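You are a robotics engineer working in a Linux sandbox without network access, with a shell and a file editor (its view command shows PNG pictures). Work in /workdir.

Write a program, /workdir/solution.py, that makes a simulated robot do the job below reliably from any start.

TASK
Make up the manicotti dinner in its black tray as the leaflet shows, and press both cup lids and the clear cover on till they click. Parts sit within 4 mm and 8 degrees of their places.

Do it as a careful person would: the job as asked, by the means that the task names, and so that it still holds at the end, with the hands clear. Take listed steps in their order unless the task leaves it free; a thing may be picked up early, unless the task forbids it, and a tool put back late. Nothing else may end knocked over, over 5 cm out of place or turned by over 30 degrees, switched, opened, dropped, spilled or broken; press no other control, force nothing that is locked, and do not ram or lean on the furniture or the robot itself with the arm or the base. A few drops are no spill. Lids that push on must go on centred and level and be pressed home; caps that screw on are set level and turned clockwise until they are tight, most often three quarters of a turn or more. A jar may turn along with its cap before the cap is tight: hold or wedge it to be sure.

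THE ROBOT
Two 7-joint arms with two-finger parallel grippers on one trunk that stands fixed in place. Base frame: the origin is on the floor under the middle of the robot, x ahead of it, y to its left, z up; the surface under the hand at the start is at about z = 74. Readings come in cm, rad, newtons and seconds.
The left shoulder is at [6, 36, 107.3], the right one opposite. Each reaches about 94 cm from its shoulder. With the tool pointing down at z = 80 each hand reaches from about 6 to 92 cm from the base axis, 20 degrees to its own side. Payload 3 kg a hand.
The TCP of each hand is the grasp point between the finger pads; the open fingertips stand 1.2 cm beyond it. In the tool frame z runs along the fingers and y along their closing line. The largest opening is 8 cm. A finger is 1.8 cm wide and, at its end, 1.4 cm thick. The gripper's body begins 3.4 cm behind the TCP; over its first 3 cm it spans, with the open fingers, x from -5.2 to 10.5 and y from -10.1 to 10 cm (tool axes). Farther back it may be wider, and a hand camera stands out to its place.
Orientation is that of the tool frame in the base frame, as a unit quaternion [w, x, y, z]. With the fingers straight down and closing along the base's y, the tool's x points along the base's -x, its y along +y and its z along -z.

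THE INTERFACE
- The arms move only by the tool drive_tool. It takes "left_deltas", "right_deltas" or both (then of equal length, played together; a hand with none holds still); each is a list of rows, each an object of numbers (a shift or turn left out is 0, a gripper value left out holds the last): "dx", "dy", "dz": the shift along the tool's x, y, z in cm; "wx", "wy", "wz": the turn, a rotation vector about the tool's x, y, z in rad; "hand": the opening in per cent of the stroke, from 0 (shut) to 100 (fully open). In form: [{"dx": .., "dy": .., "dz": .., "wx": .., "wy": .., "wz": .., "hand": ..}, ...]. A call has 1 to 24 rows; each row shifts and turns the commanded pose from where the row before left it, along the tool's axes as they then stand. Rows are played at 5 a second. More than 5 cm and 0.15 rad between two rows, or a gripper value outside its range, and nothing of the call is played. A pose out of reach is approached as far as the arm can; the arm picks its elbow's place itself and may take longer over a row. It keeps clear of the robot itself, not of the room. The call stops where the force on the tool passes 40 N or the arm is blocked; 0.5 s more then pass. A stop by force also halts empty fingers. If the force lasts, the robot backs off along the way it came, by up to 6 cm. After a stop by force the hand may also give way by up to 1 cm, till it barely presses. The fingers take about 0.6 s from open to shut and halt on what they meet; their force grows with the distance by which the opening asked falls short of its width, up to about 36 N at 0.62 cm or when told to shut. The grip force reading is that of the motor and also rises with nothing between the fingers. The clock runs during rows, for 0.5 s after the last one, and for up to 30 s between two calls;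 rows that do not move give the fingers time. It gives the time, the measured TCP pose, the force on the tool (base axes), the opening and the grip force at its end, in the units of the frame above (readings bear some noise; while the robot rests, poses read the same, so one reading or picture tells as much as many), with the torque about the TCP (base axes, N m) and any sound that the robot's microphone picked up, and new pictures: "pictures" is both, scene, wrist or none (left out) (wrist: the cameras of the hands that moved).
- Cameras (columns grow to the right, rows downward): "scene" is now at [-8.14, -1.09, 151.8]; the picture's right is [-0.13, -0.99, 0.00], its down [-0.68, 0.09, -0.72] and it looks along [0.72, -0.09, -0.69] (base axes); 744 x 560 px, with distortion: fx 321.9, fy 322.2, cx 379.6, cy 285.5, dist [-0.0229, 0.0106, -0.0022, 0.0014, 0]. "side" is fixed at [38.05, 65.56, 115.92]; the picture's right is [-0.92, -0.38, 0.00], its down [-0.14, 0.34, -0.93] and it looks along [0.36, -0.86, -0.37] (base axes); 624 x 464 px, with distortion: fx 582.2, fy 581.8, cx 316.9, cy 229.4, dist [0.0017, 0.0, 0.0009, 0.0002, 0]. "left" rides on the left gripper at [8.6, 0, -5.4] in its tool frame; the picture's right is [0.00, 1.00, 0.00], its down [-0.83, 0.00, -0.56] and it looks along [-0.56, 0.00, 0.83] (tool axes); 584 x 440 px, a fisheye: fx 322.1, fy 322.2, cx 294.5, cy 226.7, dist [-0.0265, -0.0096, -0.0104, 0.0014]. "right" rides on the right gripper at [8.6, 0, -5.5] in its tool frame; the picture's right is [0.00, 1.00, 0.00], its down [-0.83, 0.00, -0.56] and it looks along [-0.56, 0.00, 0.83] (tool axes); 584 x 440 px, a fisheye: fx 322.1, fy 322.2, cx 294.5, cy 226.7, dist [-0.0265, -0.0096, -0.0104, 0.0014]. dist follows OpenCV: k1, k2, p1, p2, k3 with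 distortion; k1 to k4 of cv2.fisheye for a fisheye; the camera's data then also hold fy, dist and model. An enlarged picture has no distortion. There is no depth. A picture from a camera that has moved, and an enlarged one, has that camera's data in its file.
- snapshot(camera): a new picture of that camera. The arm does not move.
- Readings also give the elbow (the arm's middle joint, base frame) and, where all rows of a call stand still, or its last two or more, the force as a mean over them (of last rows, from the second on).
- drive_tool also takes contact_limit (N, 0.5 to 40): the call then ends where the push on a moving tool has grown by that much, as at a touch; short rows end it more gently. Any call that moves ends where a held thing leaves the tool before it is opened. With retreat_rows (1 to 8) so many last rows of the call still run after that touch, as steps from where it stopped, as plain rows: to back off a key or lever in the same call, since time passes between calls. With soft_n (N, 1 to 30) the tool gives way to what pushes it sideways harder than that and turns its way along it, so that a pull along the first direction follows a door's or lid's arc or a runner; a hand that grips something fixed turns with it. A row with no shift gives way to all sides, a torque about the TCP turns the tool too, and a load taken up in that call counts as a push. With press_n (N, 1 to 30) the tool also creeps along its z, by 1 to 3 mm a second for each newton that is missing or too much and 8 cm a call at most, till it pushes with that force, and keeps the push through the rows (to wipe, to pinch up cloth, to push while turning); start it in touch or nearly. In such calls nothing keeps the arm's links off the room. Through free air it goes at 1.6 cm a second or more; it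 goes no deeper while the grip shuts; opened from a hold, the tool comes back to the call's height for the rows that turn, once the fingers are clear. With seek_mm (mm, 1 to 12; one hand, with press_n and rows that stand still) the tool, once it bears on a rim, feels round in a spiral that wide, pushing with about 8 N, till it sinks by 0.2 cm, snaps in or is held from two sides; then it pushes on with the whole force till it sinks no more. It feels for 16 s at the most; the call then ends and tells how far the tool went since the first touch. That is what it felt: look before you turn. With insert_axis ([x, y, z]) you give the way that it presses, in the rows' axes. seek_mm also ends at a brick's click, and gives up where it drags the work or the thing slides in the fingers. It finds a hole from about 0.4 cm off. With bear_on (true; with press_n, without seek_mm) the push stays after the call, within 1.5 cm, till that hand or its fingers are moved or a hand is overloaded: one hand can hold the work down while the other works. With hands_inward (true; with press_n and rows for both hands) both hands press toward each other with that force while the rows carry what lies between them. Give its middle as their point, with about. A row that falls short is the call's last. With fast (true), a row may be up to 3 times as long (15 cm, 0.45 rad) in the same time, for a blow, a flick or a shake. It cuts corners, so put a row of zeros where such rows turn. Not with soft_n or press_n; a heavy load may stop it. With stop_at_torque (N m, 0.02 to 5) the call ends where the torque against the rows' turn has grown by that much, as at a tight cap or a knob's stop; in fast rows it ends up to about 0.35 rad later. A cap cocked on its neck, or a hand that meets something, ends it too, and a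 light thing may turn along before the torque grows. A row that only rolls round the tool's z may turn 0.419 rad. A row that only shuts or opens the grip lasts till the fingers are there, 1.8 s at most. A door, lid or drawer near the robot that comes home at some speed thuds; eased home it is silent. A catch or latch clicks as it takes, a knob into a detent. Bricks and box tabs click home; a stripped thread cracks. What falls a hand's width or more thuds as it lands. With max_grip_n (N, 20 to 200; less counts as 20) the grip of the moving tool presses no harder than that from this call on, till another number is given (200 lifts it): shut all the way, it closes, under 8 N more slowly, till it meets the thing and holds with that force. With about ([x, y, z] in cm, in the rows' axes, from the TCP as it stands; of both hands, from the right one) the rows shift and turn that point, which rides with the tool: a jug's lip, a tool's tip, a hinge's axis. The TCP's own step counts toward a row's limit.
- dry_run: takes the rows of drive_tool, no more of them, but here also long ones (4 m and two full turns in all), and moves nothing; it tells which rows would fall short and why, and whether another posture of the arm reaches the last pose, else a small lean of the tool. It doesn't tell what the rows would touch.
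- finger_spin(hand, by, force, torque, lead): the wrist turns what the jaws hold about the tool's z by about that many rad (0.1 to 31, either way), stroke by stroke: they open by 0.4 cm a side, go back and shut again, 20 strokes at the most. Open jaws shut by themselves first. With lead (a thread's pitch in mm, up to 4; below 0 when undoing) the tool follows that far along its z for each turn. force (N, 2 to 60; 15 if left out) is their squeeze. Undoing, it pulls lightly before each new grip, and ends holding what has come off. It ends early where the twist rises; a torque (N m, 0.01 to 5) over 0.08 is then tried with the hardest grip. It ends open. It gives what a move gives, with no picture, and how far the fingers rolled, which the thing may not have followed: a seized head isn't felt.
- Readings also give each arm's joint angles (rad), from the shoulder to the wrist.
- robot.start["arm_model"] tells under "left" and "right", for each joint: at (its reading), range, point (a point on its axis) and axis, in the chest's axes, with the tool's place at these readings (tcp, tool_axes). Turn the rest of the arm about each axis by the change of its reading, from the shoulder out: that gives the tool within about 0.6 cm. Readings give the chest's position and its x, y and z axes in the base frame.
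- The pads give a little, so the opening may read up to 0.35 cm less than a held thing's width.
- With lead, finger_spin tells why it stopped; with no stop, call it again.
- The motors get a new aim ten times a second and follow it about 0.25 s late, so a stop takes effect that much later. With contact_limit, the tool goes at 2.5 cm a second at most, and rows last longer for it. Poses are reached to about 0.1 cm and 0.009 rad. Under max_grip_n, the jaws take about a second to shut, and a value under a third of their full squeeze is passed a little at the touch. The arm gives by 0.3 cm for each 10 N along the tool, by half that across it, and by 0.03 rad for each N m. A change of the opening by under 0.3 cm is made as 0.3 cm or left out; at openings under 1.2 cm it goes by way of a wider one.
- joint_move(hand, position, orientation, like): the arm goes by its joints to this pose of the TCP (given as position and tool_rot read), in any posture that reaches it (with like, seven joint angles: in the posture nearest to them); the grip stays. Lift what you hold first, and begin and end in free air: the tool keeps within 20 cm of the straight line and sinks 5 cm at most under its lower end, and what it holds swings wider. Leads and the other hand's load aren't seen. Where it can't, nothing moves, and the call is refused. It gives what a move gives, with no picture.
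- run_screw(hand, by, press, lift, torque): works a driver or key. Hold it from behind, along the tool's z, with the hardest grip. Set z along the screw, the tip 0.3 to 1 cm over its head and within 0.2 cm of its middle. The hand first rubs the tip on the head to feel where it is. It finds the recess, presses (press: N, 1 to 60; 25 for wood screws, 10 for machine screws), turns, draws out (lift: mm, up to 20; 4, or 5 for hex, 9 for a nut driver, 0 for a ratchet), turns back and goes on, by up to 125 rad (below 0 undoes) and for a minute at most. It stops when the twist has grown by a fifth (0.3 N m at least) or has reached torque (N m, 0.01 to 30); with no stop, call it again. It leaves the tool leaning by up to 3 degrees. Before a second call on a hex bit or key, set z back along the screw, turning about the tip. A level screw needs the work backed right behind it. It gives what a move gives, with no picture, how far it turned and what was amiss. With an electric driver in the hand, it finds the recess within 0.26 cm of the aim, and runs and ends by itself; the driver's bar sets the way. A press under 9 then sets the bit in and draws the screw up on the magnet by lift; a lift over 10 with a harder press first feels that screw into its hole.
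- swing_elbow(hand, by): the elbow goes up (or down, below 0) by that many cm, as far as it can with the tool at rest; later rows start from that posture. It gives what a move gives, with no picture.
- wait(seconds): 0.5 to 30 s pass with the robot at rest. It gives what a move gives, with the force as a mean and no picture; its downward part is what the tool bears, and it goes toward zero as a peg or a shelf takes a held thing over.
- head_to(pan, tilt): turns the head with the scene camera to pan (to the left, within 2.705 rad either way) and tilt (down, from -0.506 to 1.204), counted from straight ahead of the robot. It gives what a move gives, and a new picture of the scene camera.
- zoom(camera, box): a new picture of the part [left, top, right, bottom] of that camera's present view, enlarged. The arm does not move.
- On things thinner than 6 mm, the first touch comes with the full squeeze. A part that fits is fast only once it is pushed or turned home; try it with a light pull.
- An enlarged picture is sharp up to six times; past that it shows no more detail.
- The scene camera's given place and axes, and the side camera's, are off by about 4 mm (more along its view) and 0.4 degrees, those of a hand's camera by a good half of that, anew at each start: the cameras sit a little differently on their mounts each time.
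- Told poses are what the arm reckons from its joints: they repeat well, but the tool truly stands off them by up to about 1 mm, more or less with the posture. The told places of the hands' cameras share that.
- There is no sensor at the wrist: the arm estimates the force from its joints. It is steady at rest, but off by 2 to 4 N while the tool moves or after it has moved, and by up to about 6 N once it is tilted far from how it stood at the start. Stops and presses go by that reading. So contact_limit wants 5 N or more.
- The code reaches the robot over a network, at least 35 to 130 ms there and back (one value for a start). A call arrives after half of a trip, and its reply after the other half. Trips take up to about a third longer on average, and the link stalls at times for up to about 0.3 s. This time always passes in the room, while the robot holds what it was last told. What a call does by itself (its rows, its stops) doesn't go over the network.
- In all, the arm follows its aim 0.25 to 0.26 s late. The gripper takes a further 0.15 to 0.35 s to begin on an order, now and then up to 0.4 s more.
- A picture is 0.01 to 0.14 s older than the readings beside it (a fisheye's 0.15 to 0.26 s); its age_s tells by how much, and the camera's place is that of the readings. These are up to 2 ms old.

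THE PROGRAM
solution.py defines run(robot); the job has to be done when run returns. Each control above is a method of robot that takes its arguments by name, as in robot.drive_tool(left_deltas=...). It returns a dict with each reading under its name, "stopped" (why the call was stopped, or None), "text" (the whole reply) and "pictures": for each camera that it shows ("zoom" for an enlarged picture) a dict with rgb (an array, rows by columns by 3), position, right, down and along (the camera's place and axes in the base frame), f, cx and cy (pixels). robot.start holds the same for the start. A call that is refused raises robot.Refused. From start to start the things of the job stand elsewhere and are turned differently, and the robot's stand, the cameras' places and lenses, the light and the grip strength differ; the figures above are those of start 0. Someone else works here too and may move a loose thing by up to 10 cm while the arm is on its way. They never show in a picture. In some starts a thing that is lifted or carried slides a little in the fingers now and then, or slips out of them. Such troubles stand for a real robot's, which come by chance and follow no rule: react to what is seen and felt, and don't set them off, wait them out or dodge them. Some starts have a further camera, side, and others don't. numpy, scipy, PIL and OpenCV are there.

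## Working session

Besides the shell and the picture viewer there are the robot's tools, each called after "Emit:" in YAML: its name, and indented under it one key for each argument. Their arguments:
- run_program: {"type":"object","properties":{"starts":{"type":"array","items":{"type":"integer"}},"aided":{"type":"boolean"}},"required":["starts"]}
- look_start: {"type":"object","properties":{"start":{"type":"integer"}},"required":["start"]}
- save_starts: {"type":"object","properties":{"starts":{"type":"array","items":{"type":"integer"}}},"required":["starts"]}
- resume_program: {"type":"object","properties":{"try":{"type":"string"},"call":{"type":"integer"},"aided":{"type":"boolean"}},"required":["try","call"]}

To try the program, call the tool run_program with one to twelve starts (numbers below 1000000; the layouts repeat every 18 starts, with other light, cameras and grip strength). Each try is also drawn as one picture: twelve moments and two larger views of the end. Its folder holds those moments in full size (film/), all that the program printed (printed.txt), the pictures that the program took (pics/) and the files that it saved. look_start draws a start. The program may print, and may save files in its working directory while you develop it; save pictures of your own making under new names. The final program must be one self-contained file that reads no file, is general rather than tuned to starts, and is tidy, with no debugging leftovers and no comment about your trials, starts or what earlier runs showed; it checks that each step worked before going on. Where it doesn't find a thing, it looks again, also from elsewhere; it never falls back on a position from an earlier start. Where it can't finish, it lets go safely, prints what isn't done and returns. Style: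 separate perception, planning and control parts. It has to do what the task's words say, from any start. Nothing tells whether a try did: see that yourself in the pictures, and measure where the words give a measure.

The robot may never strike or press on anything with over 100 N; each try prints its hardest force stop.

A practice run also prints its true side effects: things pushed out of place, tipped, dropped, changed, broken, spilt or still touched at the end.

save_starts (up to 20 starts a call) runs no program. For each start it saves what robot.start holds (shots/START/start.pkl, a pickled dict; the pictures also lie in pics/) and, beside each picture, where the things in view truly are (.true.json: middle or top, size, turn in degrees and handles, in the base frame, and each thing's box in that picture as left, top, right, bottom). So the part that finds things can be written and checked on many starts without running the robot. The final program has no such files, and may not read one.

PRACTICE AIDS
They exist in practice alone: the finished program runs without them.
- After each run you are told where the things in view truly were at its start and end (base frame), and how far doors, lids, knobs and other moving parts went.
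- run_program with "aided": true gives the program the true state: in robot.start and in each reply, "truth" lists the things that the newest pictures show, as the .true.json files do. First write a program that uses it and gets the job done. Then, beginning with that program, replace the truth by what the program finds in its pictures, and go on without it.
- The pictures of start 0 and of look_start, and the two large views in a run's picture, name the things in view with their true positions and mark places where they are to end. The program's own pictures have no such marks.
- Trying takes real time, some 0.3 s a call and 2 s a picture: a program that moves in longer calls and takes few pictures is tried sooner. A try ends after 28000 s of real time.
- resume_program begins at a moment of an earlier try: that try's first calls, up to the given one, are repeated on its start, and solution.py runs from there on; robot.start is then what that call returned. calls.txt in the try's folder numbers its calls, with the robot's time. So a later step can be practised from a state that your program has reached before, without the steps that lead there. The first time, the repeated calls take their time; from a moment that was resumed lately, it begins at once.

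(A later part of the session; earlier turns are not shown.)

```bash
cd /workdir; ls; wc -l src/*; cat dev/build.sh; cat src/a_geometry.py src/b_things.py
```

```text
dev
pics
runs
shots
solution.py
src
start0
v
  113 src/a_geometry.py
  175 src/b_things.py
  416 src/c_vision.py
  344 src/d_world.py
  309 src/e_planning.py
  440 src/f_control.py
 1797 total
#!/bin/sh
# usage: build.sh [extra files appended]
cd /workdir && cat src/[a-f]*.py "$@" > /tmp/solution.new && cp /tmp/solution.new solution.py && python -c "import solution" && wc -l solution.py
"""Make up the manicotti dinner in its tray and press the lids and the cover on.

Lengths are in cm and poses in the robot's base frame unless a name says otherwise.
The file has five parts: geometry, the things of the job, perception, planning and control.
"""
import copy
import itertools
from dataclasses import dataclass
from functools import cached_property

import cv2
import numpy as np
from scipy.sparse.csgraph import dijkstra
from scipy.spatial import ConvexHull, cKDTree
from scipy.spatial.transform import Rotation

# ======================================================================================
# Geometry
# ======================================================================================

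X, Y, Z = np.eye(3)


def unit(v):
    return v / np.maximum(np.linalg.norm(v, axis=-1, keepdims=True), 1e-12)


def turn(axis, degrees):
    return Rotation.from_rotvec(np.radians(degrees) * axis).as_matrix()


def swing(start, end):
    """The shortest turn that brings one direction to another."""
    return turn(unit(np.cross(start, end)), angle_between(start, end))


def angle_between(a, b):
    return np.degrees(np.arccos(np.clip(a @ b, -1, 1)))


def ramp(value, zero, one):
    return np.clip((value - zero) / (one - zero), 0, 1)


class Pose:
    """A rigid frame: its origin p and its axes as the columns of R."""

    def __init__(self, p=(0, 0, 0), R=np.eye(3)):
        self.p = np.array(p, float)
        self.R = np.array(R, float)

    def __matmul__(self, other):
        return Pose(self.apply(other.p), self.R @ other.R)

    def inverse(self):
        return Pose(-self.p @ self.R, self.R.T)

    def apply(self, points):
        return points @ self.R.T + self.p

    def shifted(self, by):
        return Pose(self.p + by, self.R)

    def nudged(self, change, axes=np.eye(3)):
        """Shifted by change[:3] and turned about its origin by change[3:], both along axes."""
        spin = Rotation.from_rotvec(axes @ change[3:]).as_matrix()
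        return Pose(self.p + axes @ change[:3], spin @ self.R)

    def toward(self, other, share):
        """The pose that share of the way to another."""
        spin = Rotation.from_matrix(other.R @ self.R.T).as_rotvec()
        return self.nudged(share * np.append(other.p - self.p, spin))

    def gap(self, other):
        """The distance and the angle, in degrees, to another pose."""
        return np.linalg.norm(other.p - self.p), np.degrees(Rotation.from_matrix(other.R @ self.R.T).magnitude())

    @property
    def yaw(self):
        return np.degrees(np.arctan2(self.R[1, 0], self.R[0, 0]))


def circle(radius, count):
    angles = np.linspace(0, 2 * np.pi, count, endpoint=False)
    return radius * np.stack([np.cos(angles), np.sin(angles), np.zeros(count)], 1)


def lathe(profile, count=48):
    """Points on a body turned about z from (height, radius) pairs."""
    return np.vstack([circle(radius, count) + height * Z for height, radius in profile])


def lattice(low, high, step):
    """Points that fill a box, its faces included."""
    axes = [np.linspace(a, b, int(np.ceil((b - a) / step)) + 1) for a, b in zip(low, high)]
    return np.stack(np.meshgrid(*axes, indexing="ij"), -1).reshape(-1, len(axes))


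def slab(half, corner, *heights):
    """Points round a rectangle with rounded corners, at each of the heights."""
    arc = circle(corner, 16) @ turn(Z, 11.25).T
    return np.vstack([arc + np.sign(arc) * [half[0] - corner, half[1] - corner, 0] + z * Z for z in heights])


def rectangle(half_x, half_y, step, corner):
    """Points along the sides of a level rectangle, short of its corners, and their normals."""
    points, normals = [], []
    for normal, reach, span in ((X, half_x, half_y), (Y, half_y, half_x)):
        along = lattice([corner - span], [span - corner], step) * np.cross(Z, normal)
        for side in (normal, -normal):
            points.append(along + reach * side)
            normals.append(np.tile(side, (len(along), 1)))
    return np.vstack(points), np.vstack(normals)


# ======================================================================================
# The things of the job and the robot
# ======================================================================================

TABLE_Z = 74.0
WORK_MIDDLE, WORK_HALF = np.array([74.0, -12.0, TABLE_Z]), np.array([24.0, 56.0])
BOARD_HALF, BOARD_THICKNESS = (16.0, 11.0), 1.2
BOARD_BODY = slab(BOARD_HALF, 0.3, 0, BOARD_THICKNESS)

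# The tray's frame: origin on the table under its middle, x to its back, y to its left.
TRAY_HALF = (9.0, 13.75)
TRAY_WALL, TRAY_FLOOR, TRAY_DECK, TRAY_RIM = 0.25, 0.4, 1.2, 2.6
HOLDER_HALF, HOLDER_TOP = (10.6, 15.4), 0.9
TRAY_BODY = slab(TRAY_HALF, 0.5, HOLDER_TOP, TRAY_RIM)
SLOT_HALF, BALL_POCKET, CUP_POCKET = (5.125, 1.35), 1.56, 2.25
SLOTS = [np.array([2.6, 10.25 - 4.6 * i, 0]) for i in range(4)]
BALL_POCKETS = [np.array([-5.4, 9.45 - 6.1 * i, 0]) for i in range(3)]
CUP_POCKETS = [np.array([4.1, -9.45, 0]), np.array([-4.1, -9.45, 0])]
LEAFLET_ZONE = lattice([0, -22, 0], [10, 40, 0], 0.9) @ np.array([X + 1.2 * Z, Y, Z]) + 17.5 * X

# The cover's frame: origin in the middle of its lower edge, x along it toward the label.
COVER_HALF, COVER_FLANGE, COVER_BAND = (14.24, 9.45), 0.92, 0.73
DOME_HALF, DOME_TOP = (13.0, 8.23), 3.62
LABEL = lattice([7.5, -7.7, DOME_TOP], [12.3, -3.5, DOME_TOP], 0.1)
HANDLE_TOP = 5.16
HANDLE = slab((3.56, 0.935), 0.35, 3.46, HANDLE_TOP)
SHELL = np.vstack([slab(COVER_HALF, 0.9, 0, COVER_FLANGE), slab(DOME_HALF, 0.7, DOME_TOP)])

# The other parts have their origin in their middle, z up and, if they are long, x along them.
ROLL_RADIUS, FILLING_RADIUS = 1.395, 1.145
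SAUCE_RADIUS, SAUCE_TOP, CUP_TOP = 2.55, 1.6, 1.8
CUP_ON_SIDE = (81, 105)     # degrees that a cup leans on its wall, and from which it drops on its wall
ALONG_X = turn(Y, 90).T


def leans_all_round(*angles):
    return tuple(turn(axis, angle) for angle in angles for axis in circle(1, 6 if angle < 30 else 10))


@dataclass(frozen=True, eq=False)
class Form:
    """The shape of a part and the way to hold it."""

    skin: np.ndarray        # points that span its convex surface
    body: np.ndarray        # points all over it, to keep clear of
    foot: float             # height of its origin over what it rests on
    width: float            # between the pads
    level_within: float     # a measured tilt below this many degrees is taken for none
    sure_fit: float         # with less of its outline found, it may lie otherwise than it seems
    leans: tuple            # turns by which it may lean when it has fallen on something
    heights: tuple          # of the TCP over its origin in a grip, the safest first
    shifts: tuple = (0,)    # of the TCP from its middle toward the hand's camera
    spins: tuple = tuple(range(0, 360, 15))     # turns about the upright that leave it the same to the hand
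    shut_to: float = 0.0    # the opening asked in a grip; a thin wall is only flexed a little
    squeeze: float = 200    # the most that the grip may press, in newtons

    @cached_property
    def faces(self):
        return ConvexHull(self.skin).equations

    def overlap(self, pose, points):
        """How deep the deepest of the points lies inside a part at that pose."""
        local = pose.inverse().apply(points)
        local = local[(np.abs(local) < np.abs(self.skin).max(0)).all(1)]
        return np.max(-(local @ self.faces[:, :3].T + self.faces[:, 3]).max(1), initial=0.0)


ROLL = Form(skin=lathe([(-5, ROLL_RADIUS), (5, ROLL_RADIUS)]) @ ALONG_X,
            body=lathe([(x, 1.35) for x in np.linspace(-5, 5, 17)], 20) @ ALONG_X,
            foot=1.35, width=2.7, level_within=2.2, sure_fit=0.68, leans=(turn(Y, 14), turn(Y, -14)),
            heights=(0.8, 1.3, 1.7), shifts=(0, 1.5, 2.5, 3.2, 3.6), spins=(0, 180))
BALL = Form(skin=lathe([(1.67 * np.sin(a), 1.76 * np.cos(a)) for a in np.linspace(-1.5, 1.5, 21)], 40),
            body=lathe([(1.7 * np.sin(a), 1.85 * np.cos(a)) for a in np.linspace(-1.5, 1.5, 11)], 20),
            foot=1.7, width=3.6, level_within=180, sure_fit=0.55, leans=(), heights=(0.45, 1.05, 1.5))
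CUP = Form(skin=lathe([(-1.8, 2.01), (1.8, 2.57)]),
           body=lathe([(-1.8, 2.05), (-0.6, 2.25), (0.6, 2.42), (1.8, 2.6), (1.8, 1.8), (1.8, 0.9)], 28),
           foot=1.8, width=5.1, level_within=4.5, sure_fit=0.6, leans=(*leans_all_round(22, 55, 90, 135), turn(X, 180)),
           heights=(1.8,), shut_to=4.7, squeeze=20)
DISC = Form(skin=lathe([(-0.46, 2.91), (0.47, 2.91)]),
            body=lathe([(-0.5, 2.9), (0.5, 2.9), (0.5, 2.0), (0.5, 1.0)], 32),
            foot=0.5, width=5.75, level_within=4.0, sure_fit=0.86, leans=leans_all_round(22, 50), heights=(0.92,))
DOME = Form(skin=SHELL,
            body=np.vstack([rectangle(*COVER_HALF, 0.7, 0)[0] + z * Z for z in (0, COVER_FLANGE)]
                           + [lattice([-13, -8.2, DOME_TOP], [13, 8.2, DOME_TOP], 0.8),
                              lattice([-3.5, -0.9, 5.3], [3.5, 0.9, 5.3], 0.6)]),
            foot=0.0, width=1.8, level_within=0.9, sure_fit=0.72,
            leans=(turn(X, 13), turn(X, -13), turn(Y, 8), turn(Y, -8)),
            heights=(5.2,), shifts=(0, 1, 2), spins=(0, 180))


@dataclass(frozen=True, eq=False)
class Kind:
    """A kind of part and how it looks."""

    name: str
    form: Form
    count: int
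    tone: tuple           # weights of log red, green and blue that set it off from its surroundings
    colour: tuple = ()    # middle and half range of its hue; ramps of its saturation and brightness

    def shade(self, fallen):
        """Its colour; a fallen cup shows its wall, which is paler than its sauce."""
        hue, (grey, vivid), bright = self.colour
        return (hue, (0.55 * grey, 0.55 * vivid), bright) if fallen and self.form is CUP else self.colour


CHEESE = Kind("cheese manicotti", ROLL, 2, (0.7, 0.5, -1), ((44, 18), (0.08, 0.25), (50, 110)))
SPINACH = Kind("spinach manicotti", ROLL, 2, (0.3, 0.7, -1), ((74, 24), (0.2, 0.45), (6, 16)))
MEATBALL = Kind("meatball", BALL, 3, (1.3, -1, -0.3), ((12, 16), (0.15, 0.4), (6, 16)))
MARINARA = Kind("marinara cup", CUP, 1, (1.3, 0.3, -1), ((24, 11), (0.35, 0.55), (50, 110)))
PESTO = Kind("pesto cup", CUP, 1, (0.5, 0.9, -1), ((74, 24), (0.3, 0.55), (10, 30)))
LID = Kind("cup lid", DISC, 2, (1, -0.7, -0.3), ((0, 8), (0.4, 0.6), (40, 90)))
COVER = Kind("clear cover", DOME, 1, (0.8, 0.7, 0.3))
KINDS = (COVER, LID, MARINARA, PESTO, SPINACH, CHEESE, MEATBALL)


@dataclass(eq=False)
class Part:
    kind: Kind
    pose: Pose

    @property
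    def form(self):
        return self.kind.form


@dataclass(eq=False)
class Seat:
    """A place of the leaflet: what goes there, its pose in the tray's frame, what is in it."""

    name: str
    kind: Kind
    local: Pose
    clicks: bool = False
    under: object = None  # the seat that this one lies on
    part: Part = None


def leaflet_seats():
    """The leaflet's places in the order of its steps."""
    def in_pocket(name, kind, middle):
        return Seat(name, kind, Pose(middle + (TRAY_FLOOR + kind.form.foot) * Z))

    rolls = [in_pocket(f"slot {i + 1}", (CHEESE, SPINACH)[i % 2], SLOTS[i]) for i in (3, 2, 1, 0)]
    balls = [in_pocket(f"round pocket {i + 1}", MEATBALL, BALL_POCKETS[i]) for i in (2, 1, 0)]
    cups = [in_pocket("back cup pocket", MARINARA, CUP_POCKETS[0]),
            in_pocket("front cup pocket", PESTO, CUP_POCKETS[1])]
    lids = [Seat(f"top of the {cup.kind.name}", LID, cup.local.shifted(1.75 * Z), True, cup) for cup in cups]
    return rolls + balls + cups + lids + [Seat("tray's rim", COVER, Pose(2.05 * Z, turn(Z, -90)), True)]


SIDES = {"left": 1, "right": -1}
SHOULDER = {side: np.array([6.0, 36.0 * sign, 107.3]) for side, sign in SIDES.items()}
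ARM_LENGTH, WRIST_OFFSET, WRIST_TO_TCP = 71.94, 8.8, 20.7
DOWN = np.diag([-1.0, 1.0, -1.0])
FULL_OPENING = 8.0

# A finger in the tool frame: z, and how far its two sides stand out from the pad's face.
FINGER = [(1.2, 0.0, 1.4), (-0.1, 0.0, 1.4), (-1.6, 0.9, 3.1), (-3.4, 1.0, 3.5)]
FINGER_HALF_WIDTH = 0.9
PALM_Z = -3.4
HAND_BOXES = np.array([[[-3.3, -10.2, -14], [3.3, 10.2, PALM_Z]],
                       [[-5.2, -5.0, -14], [0.0, 5.0, PALM_Z - 1]],
                       [[0.0, -2.6, -14], [10.2, 2.6, -4.6]]])

HAND_UNDERSIDE = np.vstack([lattice(low * [1, 1, 0] + high[2] * Z, high, 1.2) for low, high in HAND_BOXES])


def hand_points(opening):
    """Points on the underside of the hand and of its fingers at that opening, in the tool's frame."""
    fingers = [[x, side * (opening / 2 + y), z] for side in (1, -1) for z, near, far in FINGER
               for y in (near, far) for x in (-FINGER_HALF_WIDTH, FINGER_HALF_WIDTH)]
    return np.vstack([fingers, HAND_UNDERSIDE])
```

```bash
cd /workdir; cat src/c_vision.py
```

```text
# ======================================================================================
# Perception
# ======================================================================================


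class View:
    """A picture and the camera that took it."""

    def __init__(self, picture, tool=None, opening=FULL_OPENING):
        self.picture = picture
        self.told_axes = np.array([picture["right"], picture["down"], picture["along"]], float)
        self.axes, self.eye = self.told_axes, np.array(picture["position"], float)
        self.focal = picture["f"]
        self.rgb = cv2.GaussianBlur(picture["rgb"].astype(np.float32), (0, 0), 0.7)
        self.maps = {}
        self.clear = self._unobstructed(tool, opening)

    def mounted(self, error):
        """The same picture with the camera shifted and turned on its mount by error."""
        view = copy.copy(self)
        view.eye = self.picture["position"] + error[:3] @ self.told_axes
        view.axes = Rotation.from_rotvec(error[3:]).as_matrix() @ self.told_axes
        return view

    def project(self, points):
        local = (points - self.eye) @ self.axes.T
        x, y, z = local[..., 0], local[..., 1], local[..., 2]
        model = self.picture.get("model")
        if model == "fisheye":
            r = np.maximum(np.hypot(x, y), 1e-9)
            angle = np.minimum(np.arctan2(r, z), 1.3)
            bent = angle * np.polyval([*self.picture["dist"][::-1], 1], angle ** 2)
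            x, y = x * bent / r, y * bent / r
        else:
            x, y = x / np.maximum(z, 1e-3), y / np.maximum(z, 1e-3)
            if model is not None:
                k1, k2, p1, p2, k3 = self.picture["dist"]
                r2 = x * x + y * y
                scale = np.polyval([k3, k2, k1, 1], r2)
                x, y = (x * scale + 2 * p1 * x * y + p2 * (r2 + 2 * x * x),
                        y * scale + 2 * p2 * x * y + p1 * (r2 + 2 * y * y))
        return np.stack([self.focal * x + self.picture["cx"],
                         self.picture.get("fy", self.focal) * y + self.picture["cy"]], -1)

    def pixels_per_cm(self, points):
        return self.focal / np.linalg.norm(points - self.eye, axis=-1)

    def _unobstructed(self, tool, opening):
        """1 where the picture shows the room, 0 on the gripper and outside the lens's circle."""
        rows, columns = self.rgb.shape[:2]
        clear = np.ones((rows, columns), np.float32)
        if tool is not None:
            clear[:] = 0
            middle = (round(self.picture["cx"]), round(self.picture["cy"]))
            cv2.circle(clear, middle, round(0.97 * self.focal), 1, -1)
            for side, pair in itertools.product((1, -1), zip(FINGER, FINGER[1:])):
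                corners = [[x, side * (opening / 2 + y), z + 0.05] for z, near, far in pair
                           for y in (near + 0.1, far + 0.15) for x in (-1.0, 1.05)]
                pixels = self.project(tool.apply(np.array(corners)))
                cv2.fillConvexPoly(clear, cv2.convexHull(np.int32(pixels.round())), 0)
            palm = self.project(tool.apply(np.linspace([2.1, -12, PALM_Z], [2.1, 12, PALM_Z], 25)))
            cv2.fillPoly(clear, [np.int32([*palm, (2 * columns, rows), (-columns, rows)])], 0)
        return clear

    def colour(self, colour):
        """How much each pixel has that colour, from 0 to 1."""
        if colour not in self.maps:
            (middle, spread), saturated, bright = colour
            hue, saturation, value = cv2.split(cv2.cvtColor(self.rgb, cv2.COLOR_RGB2HSV))
            off = np.abs((hue - middle + 180) % 360 - 180) / spread
            self.maps[colour] = ramp(off, 1.4, 0.9) * ramp(saturation, *saturated) * ramp(value, *bright)
        return self.maps[colour]

    def tone(self, weights):
        """A weighted sum of the logarithms of red, green and blue."""
        if weights not in self.maps:
            self.maps[weights] = np.log(self.rgb + 10) @ np.float32(weights)
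        return self.maps[weights]

    def behind(self, bodies):
        """The same view with the pixels of these convex bodies (arrays of points) left out."""
        view = copy.copy(self)
        view.clear = self.clear.copy()
        for body in bodies:
            if (unit(body - self.eye) @ self.axes[2]).min() > 0.1:
                points, normals, _ = silhouette(body, self.eye, 40)
                cv2.fillPoly(view.clear, [np.int32(self.project(points + 0.1 * normals).round())], 0)
        return view


def sample(image, pixels):
    """The image's values at an array of pixel positions; 0 outside it."""
    flat = np.float32(np.clip(pixels, -9, 9999)).reshape(-1, 2)
    padded = np.pad(flat, ((0, 256 - len(flat) % 256), (0, 0))).reshape(-1, 256, 2)
    values = cv2.remap(image, padded, None, cv2.INTER_LINEAR).reshape(-1, *image.shape[2:])
    return values[:len(flat)].reshape(pixels.shape[:-1] + image.shape[2:])


def silhouette(skin, eye, count):
    """Evenly spread points on the outline of a convex body seen from eye; their normals, tangents."""
    along = unit(skin.mean(0) - eye)
    right = unit(np.cross(along, np.eye(3)[np.argmin(np.abs(along))]))
    rays = skin - eye
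    flat = rays @ np.array([right, np.cross(along, right)]).T / np.maximum(rays @ along, 0.1)[:, None]
    hull = cv2.convexHull(np.float32(flat * 1000), returnPoints=False).ravel()
    corners = skin[np.append(hull, hull[0])]
    lengths = np.linalg.norm(np.diff(unit(corners - eye), axis=0), axis=1) + 1e-9
    places = np.interp(np.linspace(0, lengths.sum(), count, endpoint=False) + 1e-6,
                       np.append(0, np.cumsum(lengths)), np.arange(len(corners)))
    side = np.minimum(places.astype(int), len(hull) - 1)
    steps = np.diff(corners, axis=0)[side]
    points = corners[side] + (places - side)[:, None] * steps
    normals = unit(np.cross(steps, points - eye))
    return points, normals * np.sign((normals * (points - skin.mean(0))).sum(1))[:, None], unit(steps)


def ring(frame, radius, count, facing=1):
    """Points on a circle round the frame's z, their normals (inward if facing is -1), tangents."""
    normals = circle(1, count) @ frame.R.T
    return frame.p + radius * normals, facing * normals, np.cross(frame.R[:, 2], normals)


def joined(*outlines):
    return tuple(np.vstack(arrays) for arrays in zip(*outlines))


def those(outline, chosen):
    return tuple(array[chosen] for array in outline)


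def level_outline(pose, points, normals):
    """An outline from points and normals in the frame of pose, its tangents level in that frame."""
    return pose.apply(points), normals @ pose.R.T, np.cross(Z, normals) @ pose.R.T


def filled(points, normals, margin):
    """Points inside an outline, and points margin outside it."""
    middle, inner = points.mean(0), points - 0.6 * margin * normals
    return np.vstack([middle + share * (inner - middle) for share in (1, 0.6)]), points + margin * normals


class PartModel:
    """The edges of a part across which its tone falls; those under floor (a height) are hidden."""

    def __init__(self, kind, floor=0.0, fallen=False):
        self.kind, self.tone, self.floor, self.fallen = kind, kind.tone, floor, fallen

    def outline(self, pose, eye):
        outline = silhouette(pose.apply(self.kind.form.skin), eye, 90)
        seen_from = pose.inverse().apply(eye)
        steepness = (seen_from[2] - SAUCE_TOP) / np.hypot(*seen_from[:2])
        if self.kind.form is CUP and steepness > 0.25:
            wall = those(outline, pose.inverse().apply(outline[0])[:, 2] < 1)
            points, normals, tangents = ring(pose @ Pose(SAUCE_TOP * Z), SAUCE_RADIUS, 50)
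            behind_wall = (normals @ (eye - pose.p) > 0) & (steepness < 0.75)
            points[behind_wall] += (CUP_TOP - SAUCE_TOP) * pose.R[:, 2]
            outline = joined(wall, (points, normals, tangents))
        if self.kind.form is ROLL and abs(seen_from[0]) - 5 > 0.4 * np.hypot(*seen_from[1:]):
            end = pose @ Pose(5 * np.sign(seen_from[0]) * X, turn(Y, 90))
            filling = ring(end, FILLING_RADIUS, 36, -1)
            outline = joined(outline, those(filling, filling[1] @ unit(eye - end.p) < 0))
        return those(outline, outline[0][:, 2] > self.floor)

    def image(self, view):
        return view.colour(self.kind.shade(self.fallen))

    def probes(self, pose, eye):
        if self.kind.form is CUP and not self.fallen:
            return filled(*ring(pose @ Pose(SAUCE_TOP * Z), SAUCE_RADIUS, 40)[:2], 0.45)
        return filled(*silhouette(pose.apply(self.kind.form.skin), eye, 40)[:2], 0.45)


class CoverModel:
    """The cover's outline, its white flange and its handle, all lighter than what is around."""

    tone = COVER.tone

    def outline(self, pose, eye):
        points, normals = rectangle(*COVER_HALF, 1.0, 1.5)
        points, normals = those((points + COVER_FLANGE * Z, normals),
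                                ((points - pose.inverse().apply(eye)) * normals).sum(1) > 1)
        return joined(silhouette(pose.apply(SHELL), eye, 80), silhouette(pose.apply(HANDLE), eye, 70),
                      level_outline(pose, points, normals),
                      level_outline(pose, points - COVER_BAND * normals, -normals))

    def image(self, view):
        return view.tone(self.tone)

    def probes(self, pose, eye):
        flange = rectangle(*np.subtract(COVER_HALF, COVER_BAND / 2), 1.0, 1.0)[0] + COVER_FLANGE * Z
        handle = lattice([-3, -0.5, HANDLE_TOP], [3, 0.5, HANDLE_TOP], 0.5)
        points, normals, _ = silhouette(pose.apply(SHELL), eye, 90)
        dome = rectangle(9.0, 4.5, 1.0, 0.0)[0] + DOME_TOP * Z
        return pose.apply(np.vstack([flange, handle])), np.vstack([points + 0.8 * normals, pose.apply(dome)])


class BoardModel:
    """The blue board's outline."""

    tone = (-1.0, 1.0, 0.0)

    def outline(self, pose, eye):
        return silhouette(pose.apply(BOARD_BODY), eye, 120)

    def image(self, view):
        return view.tone(self.tone)

    def probes(self, pose, eye):
        points, normals, _ = self.outline(pose, eye)
        return points - 0.7 * normals, points + 0.7 * normals


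class TrayModel:
    """The tray's pockets and walls, which are darker than its deck, and its rim against the table."""

    tone = (-0.7, -0.7, -0.7)

    def __init__(self):
        edges = []
        for middle in SLOTS:
            points, normals = rectangle(*SLOT_HALF, 0.55, 0.35)
            edges.append((points + middle, normals))
        for middles, radius in ((BALL_POCKETS, BALL_POCKET), (CUP_POCKETS, CUP_POCKET)):
            edges += [(circle(radius, 28) + middle, circle(1, 28)) for middle in middles]
        self.pockets = joined(*edges)
        self.walls = rectangle(*np.subtract(TRAY_HALF, TRAY_WALL + 0.04), 0.55, 0.8)
        self.rim = rectangle(*np.subtract(TRAY_HALF, TRAY_WALL / 2), 1.8, 1.2)

    def outline(self, pose, eye):
        eye = pose.inverse().apply(eye)
        (feet, outward), (rim, rim_normals) = (those(edge, ((edge[0] - eye) * edge[1]).sum(1) > 2.5)
                                               for edge in (self.walls, self.rim))
        points, normals = joined(self.pockets, (feet, -outward))
        points = points + TRAY_DECK * Z
        rays = eye - points
        at_rim = points + rays * ((TRAY_RIM - TRAY_DECK + 0.2) / rays[:, 2:])
        open_to_view = (np.abs(at_rim[:, :2]) < np.subtract(TRAY_HALF, 0.5)).all(1)
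        return level_outline(pose, *joined(those((points, normals), open_to_view), (rim + TRAY_RIM * Z, rim_normals)))

    def image(self, view):
        return view.tone(self.tone)

    def probes(self, pose, eye):
        return filled(*silhouette(pose.apply(TRAY_BODY), eye, 90)[:2], 0.7)


STEP = 0.5          # pixels between the samples on a line across an edge
SPAN = 4            # samples on each side of an edge that its test looks at
PIXEL_NOISE = 2.0
FAR_REACHES = (1.5, 1.0, 0.6, 0.35, 0.25)       # cm to either side of an outline, round by round
NEAR_REACHES = (0.8, 0.5, 0.3, 0.2, 0.13)


def lines_across(pixels, across, along, offsets):
    """Pixel positions on three close lines across an edge at each of its pixels."""
    return (pixels[:, None, None] + offsets[:, None, None] * across[:, None, None]
            + np.array([-1.5, 0, 1.5])[:, None] * along[:, None, None])


def halfway(view, pixels, across, along):
    """Move edge pixels to where the colour is halfway between that of the two sides."""
    offsets = np.arange(-2.75, 3, STEP)
    colours = sample(view.rgb, lines_across(pixels, across, along, offsets)).mean(2)
    inner, outer = colours[:, :2].mean(1), colours[:, -2:].mean(1)
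    share = np.einsum("ijc,ic->ij", colours - outer[:, None], inner - outer)
    share /= ((inner - outer) ** 2).sum(1)[:, None] + 1e-6
    return pixels + np.clip(STEP * (share.clip(0, 1) - 0.5).sum(1), -1.5, 1.5)[:, None] * across


def find_edges(view, model, pose, reach):
    """Look across the model's outline, reach cm to either side, for a fall of its tone.

    Gives the outline's points (model frame), the pixels found, their normals, their weights,
    and how many points of the outline were in view.
    """
    points, normals, tangents = model.outline(pose, view.eye)
    pixels = view.project(points)
    along = unit(view.project(points + 0.01 * tangents) - pixels)
    across = along[:, ::-1] * [1, -1]
    across *= np.sign(((view.project(points + 0.01 * normals) - pixels) * across).sum(1))[:, None]
    widths = np.clip(reach * view.pixels_per_cm(points), 2.5, 40)
    steps = int(widths.max(initial=2.5) / STEP) + 1
    offsets = np.arange(-steps - SPAN, steps + SPAN + 1) * STEP
    lines = lines_across(pixels, across, along, offsets)
    profiles = np.lib.stride_tricks.sliding_window_view(
        sample(view.tone(model.tone), lines).mean(2), 2 * SPAN + 1, axis=1)
    clear = np.lib.stride_tricks.sliding_window_view(
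        sample(view.clear, lines[:, :, 1]), 2 * SPAN + 1, axis=1).min(2) > 0.99
    fall = np.maximum(profiles[..., :SPAN].mean(2) - profiles[..., -SPAN:].mean(2), 0) * clear
    offsets = offsets[SPAN:-SPAN]
    nearness = np.abs(offsets) / widths[:, None]
    peaks = (fall >= np.roll(fall, 1, 1)) & (fall >= np.roll(fall, -1, 1)) & (nearness <= 1)
    best = (np.sqrt(fall) * (1 - 0.4 * nearness ** 2) * peaks).argmax(1).clip(1, len(offsets) - 2)
    rows = np.arange(len(best))
    found = peaks[rows, best] & (fall[rows, best] > 0.06) & clear[rows, best - 1] & clear[rows, best + 1]
    hits = halfway(view, (pixels + offsets[best, None] * across)[found], across[found], along[found])
    return (pose.inverse().apply(points[found]), hits, across[found],
            np.minimum(fall[rows, best][found] / 0.3, 1), clear[:, steps].sum())


def adjust(model, scene, spread, reaches):
    """Fit unknowns with a normal prior of that spread so that the model lies on its edges.

    scene(unknowns) lists (view, pose of the model). Gives the unknowns and the share of the
    visible outline that was found where the fit puts it.
    """
    state = np.zeros(len(spread))
    for reach in reaches:
        edges = [find_edges(view, model, pose, reach) for view, pose in scene(state)]
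        weights = np.concatenate([edge[3] for edge in edges])
        scales = np.concatenate([np.maximum(0.3 * reach * view.pixels_per_cm(pose.apply(edge[0])), 0.8)
                                 for (view, pose), edge in zip(scene(state), edges)])

        def misses(unknowns):
            return np.concatenate([((view.project(pose.apply(points)) - hits) * across).sum(1)
                                   for (view, pose), (points, hits, across, *_) in zip(scene(unknowns), edges)])

        miss = misses(state)
        slopes = np.stack([(misses(state + 1e-4 * e) - miss) / 1e-4 for e in np.eye(len(state))], 1)
        change = np.zeros(len(state))
        for softness in (3, 2, 1.4, 1, 1, 1):
            trust = weights / (1 + ((miss + slopes @ change) / (softness * scales)) ** 2) ** 2 / PIXEL_NOISE ** 2
            change = -np.linalg.solve(slopes.T * trust @ slopes + np.diag(spread ** -2.0),
                                      slopes.T * trust @ miss + state / spread ** 2)
        state = state + change
    agreeing = (np.abs(miss + slopes @ change) < 1.5 * scales).sum()
    return state, agreeing / max(sum(edge[4] for edge in edges), 25)


def fit(model, views, guess, spread, reaches, axes=np.eye(3)):
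    """The pose near guess at which the model matches the views, and how well it does."""
    def scene(change):
        pose = guess.nudged(change, axes)
        return [(view, pose) for view in views]

    change, quality = adjust(model, scene, np.array(spread, float), reaches)
    return guess.nudged(change, axes), quality


TRAY, BOARD = TrayModel(), BoardModel()
SCENE_MOUNT_SPREAD = (0.4, 0.4, 0.6, 0.007, 0.007, 0.007)
HAND_MOUNT_SPREAD = (0.2, 0.2, 0.3, 0.006, 0.006, 0.006)


def calibrate(views, tray, tray_spread, mount_spread, mount=np.zeros(6)):
    """Find the tray's pose together with the error of the mount of the camera that took the views."""
    def scene(unknowns):
        pose = tray.nudged(unknowns[:6])
        return [(view.mounted(mount + unknowns[6:]), pose) for view in views]

    spread = np.array([tray_spread, tray_spread, 0.02, 1e-4, 1e-4, tray_spread / 20, *mount_spread])
    found, quality = adjust(TRAY, scene, spread, (1.2, 0.8, 0.5, 0.3, 0.2, 0.12, 0.1))
    return tray.nudged(found[:6]), mount + found[6:], quality


def best_calibration(attempt, starts, enough):
    """The best result of attempt over the starts, the smallest first; it stops at a quality that is enough."""
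    results = []
    for start in sorted(starts, key=np.linalg.norm):
        results.append(attempt(start))
        if results[-1][2] > enough:
            break
    return max(results, key=lambda result: result[2])


def calibrate_hand(views, tray):
    """Calibrate a hand's camera on a tray that may stand some centimetres off the guess."""
    tray, _, _ = best_calibration(lambda shift: calibrate(views, tray.shifted(shift), 0.6, HAND_MOUNT_SPREAD),
                                  lattice([-4.5, -4.5, 0], [4.5, 4.5, 0], 1.5), 0.75)
    return calibrate(views, tray, 0.6, HAND_MOUNT_SPREAD)


def calibrate_head(views, tray):
    """The error of the mount of the scene camera, found on a tray whose pose is known."""
    starts = lattice([0, 0, 0, -0.024, -0.024, 0], [0, 0, 0, 0.024, 0.024, 0], 0.008)
    return best_calibration(lambda mount: calibrate(views, tray, 1e-3, SCENE_MOUNT_SPREAD, mount), starts, 0.85)[1]


CELL = 0.3


def search(view, model, middle, half, turns):
    """Match the model in each of the turns at each place within half of middle, at middle's height.

    Gives the local best matches as (score, pose), the best first.
    """
    probes = []
    for R in turns:
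        sets = model.probes(Pose(middle, R), view.eye)
        rays = [points - view.eye for points in sets]
        level = [view.eye + ray * (middle[2] - view.eye[2]) / np.minimum(ray[:, 2:], -0.1) for ray in rays]
        probes.append([np.rint((points - middle)[:, :2].clip(-24, 24) / CELL).astype(int) for points in level])
    rim = max(np.abs(cells).max() for pair in probes for cells in pair)
    counts = np.rint(np.broadcast_to(half, 2) / CELL).astype(int) + rim
    grid = np.stack(np.meshgrid(*[np.arange(-n, n + 1) * CELL for n in counts], 0.0, indexing="ij"), -1)
    grid = grid[:, :, 0] + middle
    pixels = view.project(grid)
    seen = sample(view.clear, pixels)
    top = cv2.GaussianBlur(sample(model.image(view), pixels) * seen, (0, 0), 0.6)
    seen = cv2.GaussianBlur(seen, (0, 0), 0.6)
    scores = []
    for pair in probes:
        means = []
        for cells in pair:
            kernel = np.zeros((2 * rim + 1, 2 * rim + 1), np.float32)
            np.add.at(kernel, tuple((cells + rim).T), 1 / len(cells))
            share = cv2.filter2D(seen, -1, kernel)
            means.append((cv2.filter2D(top, -1, kernel) / np.maximum(share, 1e-3), share))
        (inside, share), (outside, _) = means
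        scores.append(((inside - outside) * ramp(share, 0.2, 0.7))[rim:-rim, rim:-rim])
    best, which = np.max(scores, 0), np.argmax(scores, 0)
    peaks = np.argwhere((best >= cv2.dilate(best, np.ones((7, 7)))) & (best > 0.1))
    return sorted(((best[i, j], Pose(grid[i + rim, j + rim], turns[which[i, j]])) for i, j in peaks),
                  key=lambda match: -match[0])
```

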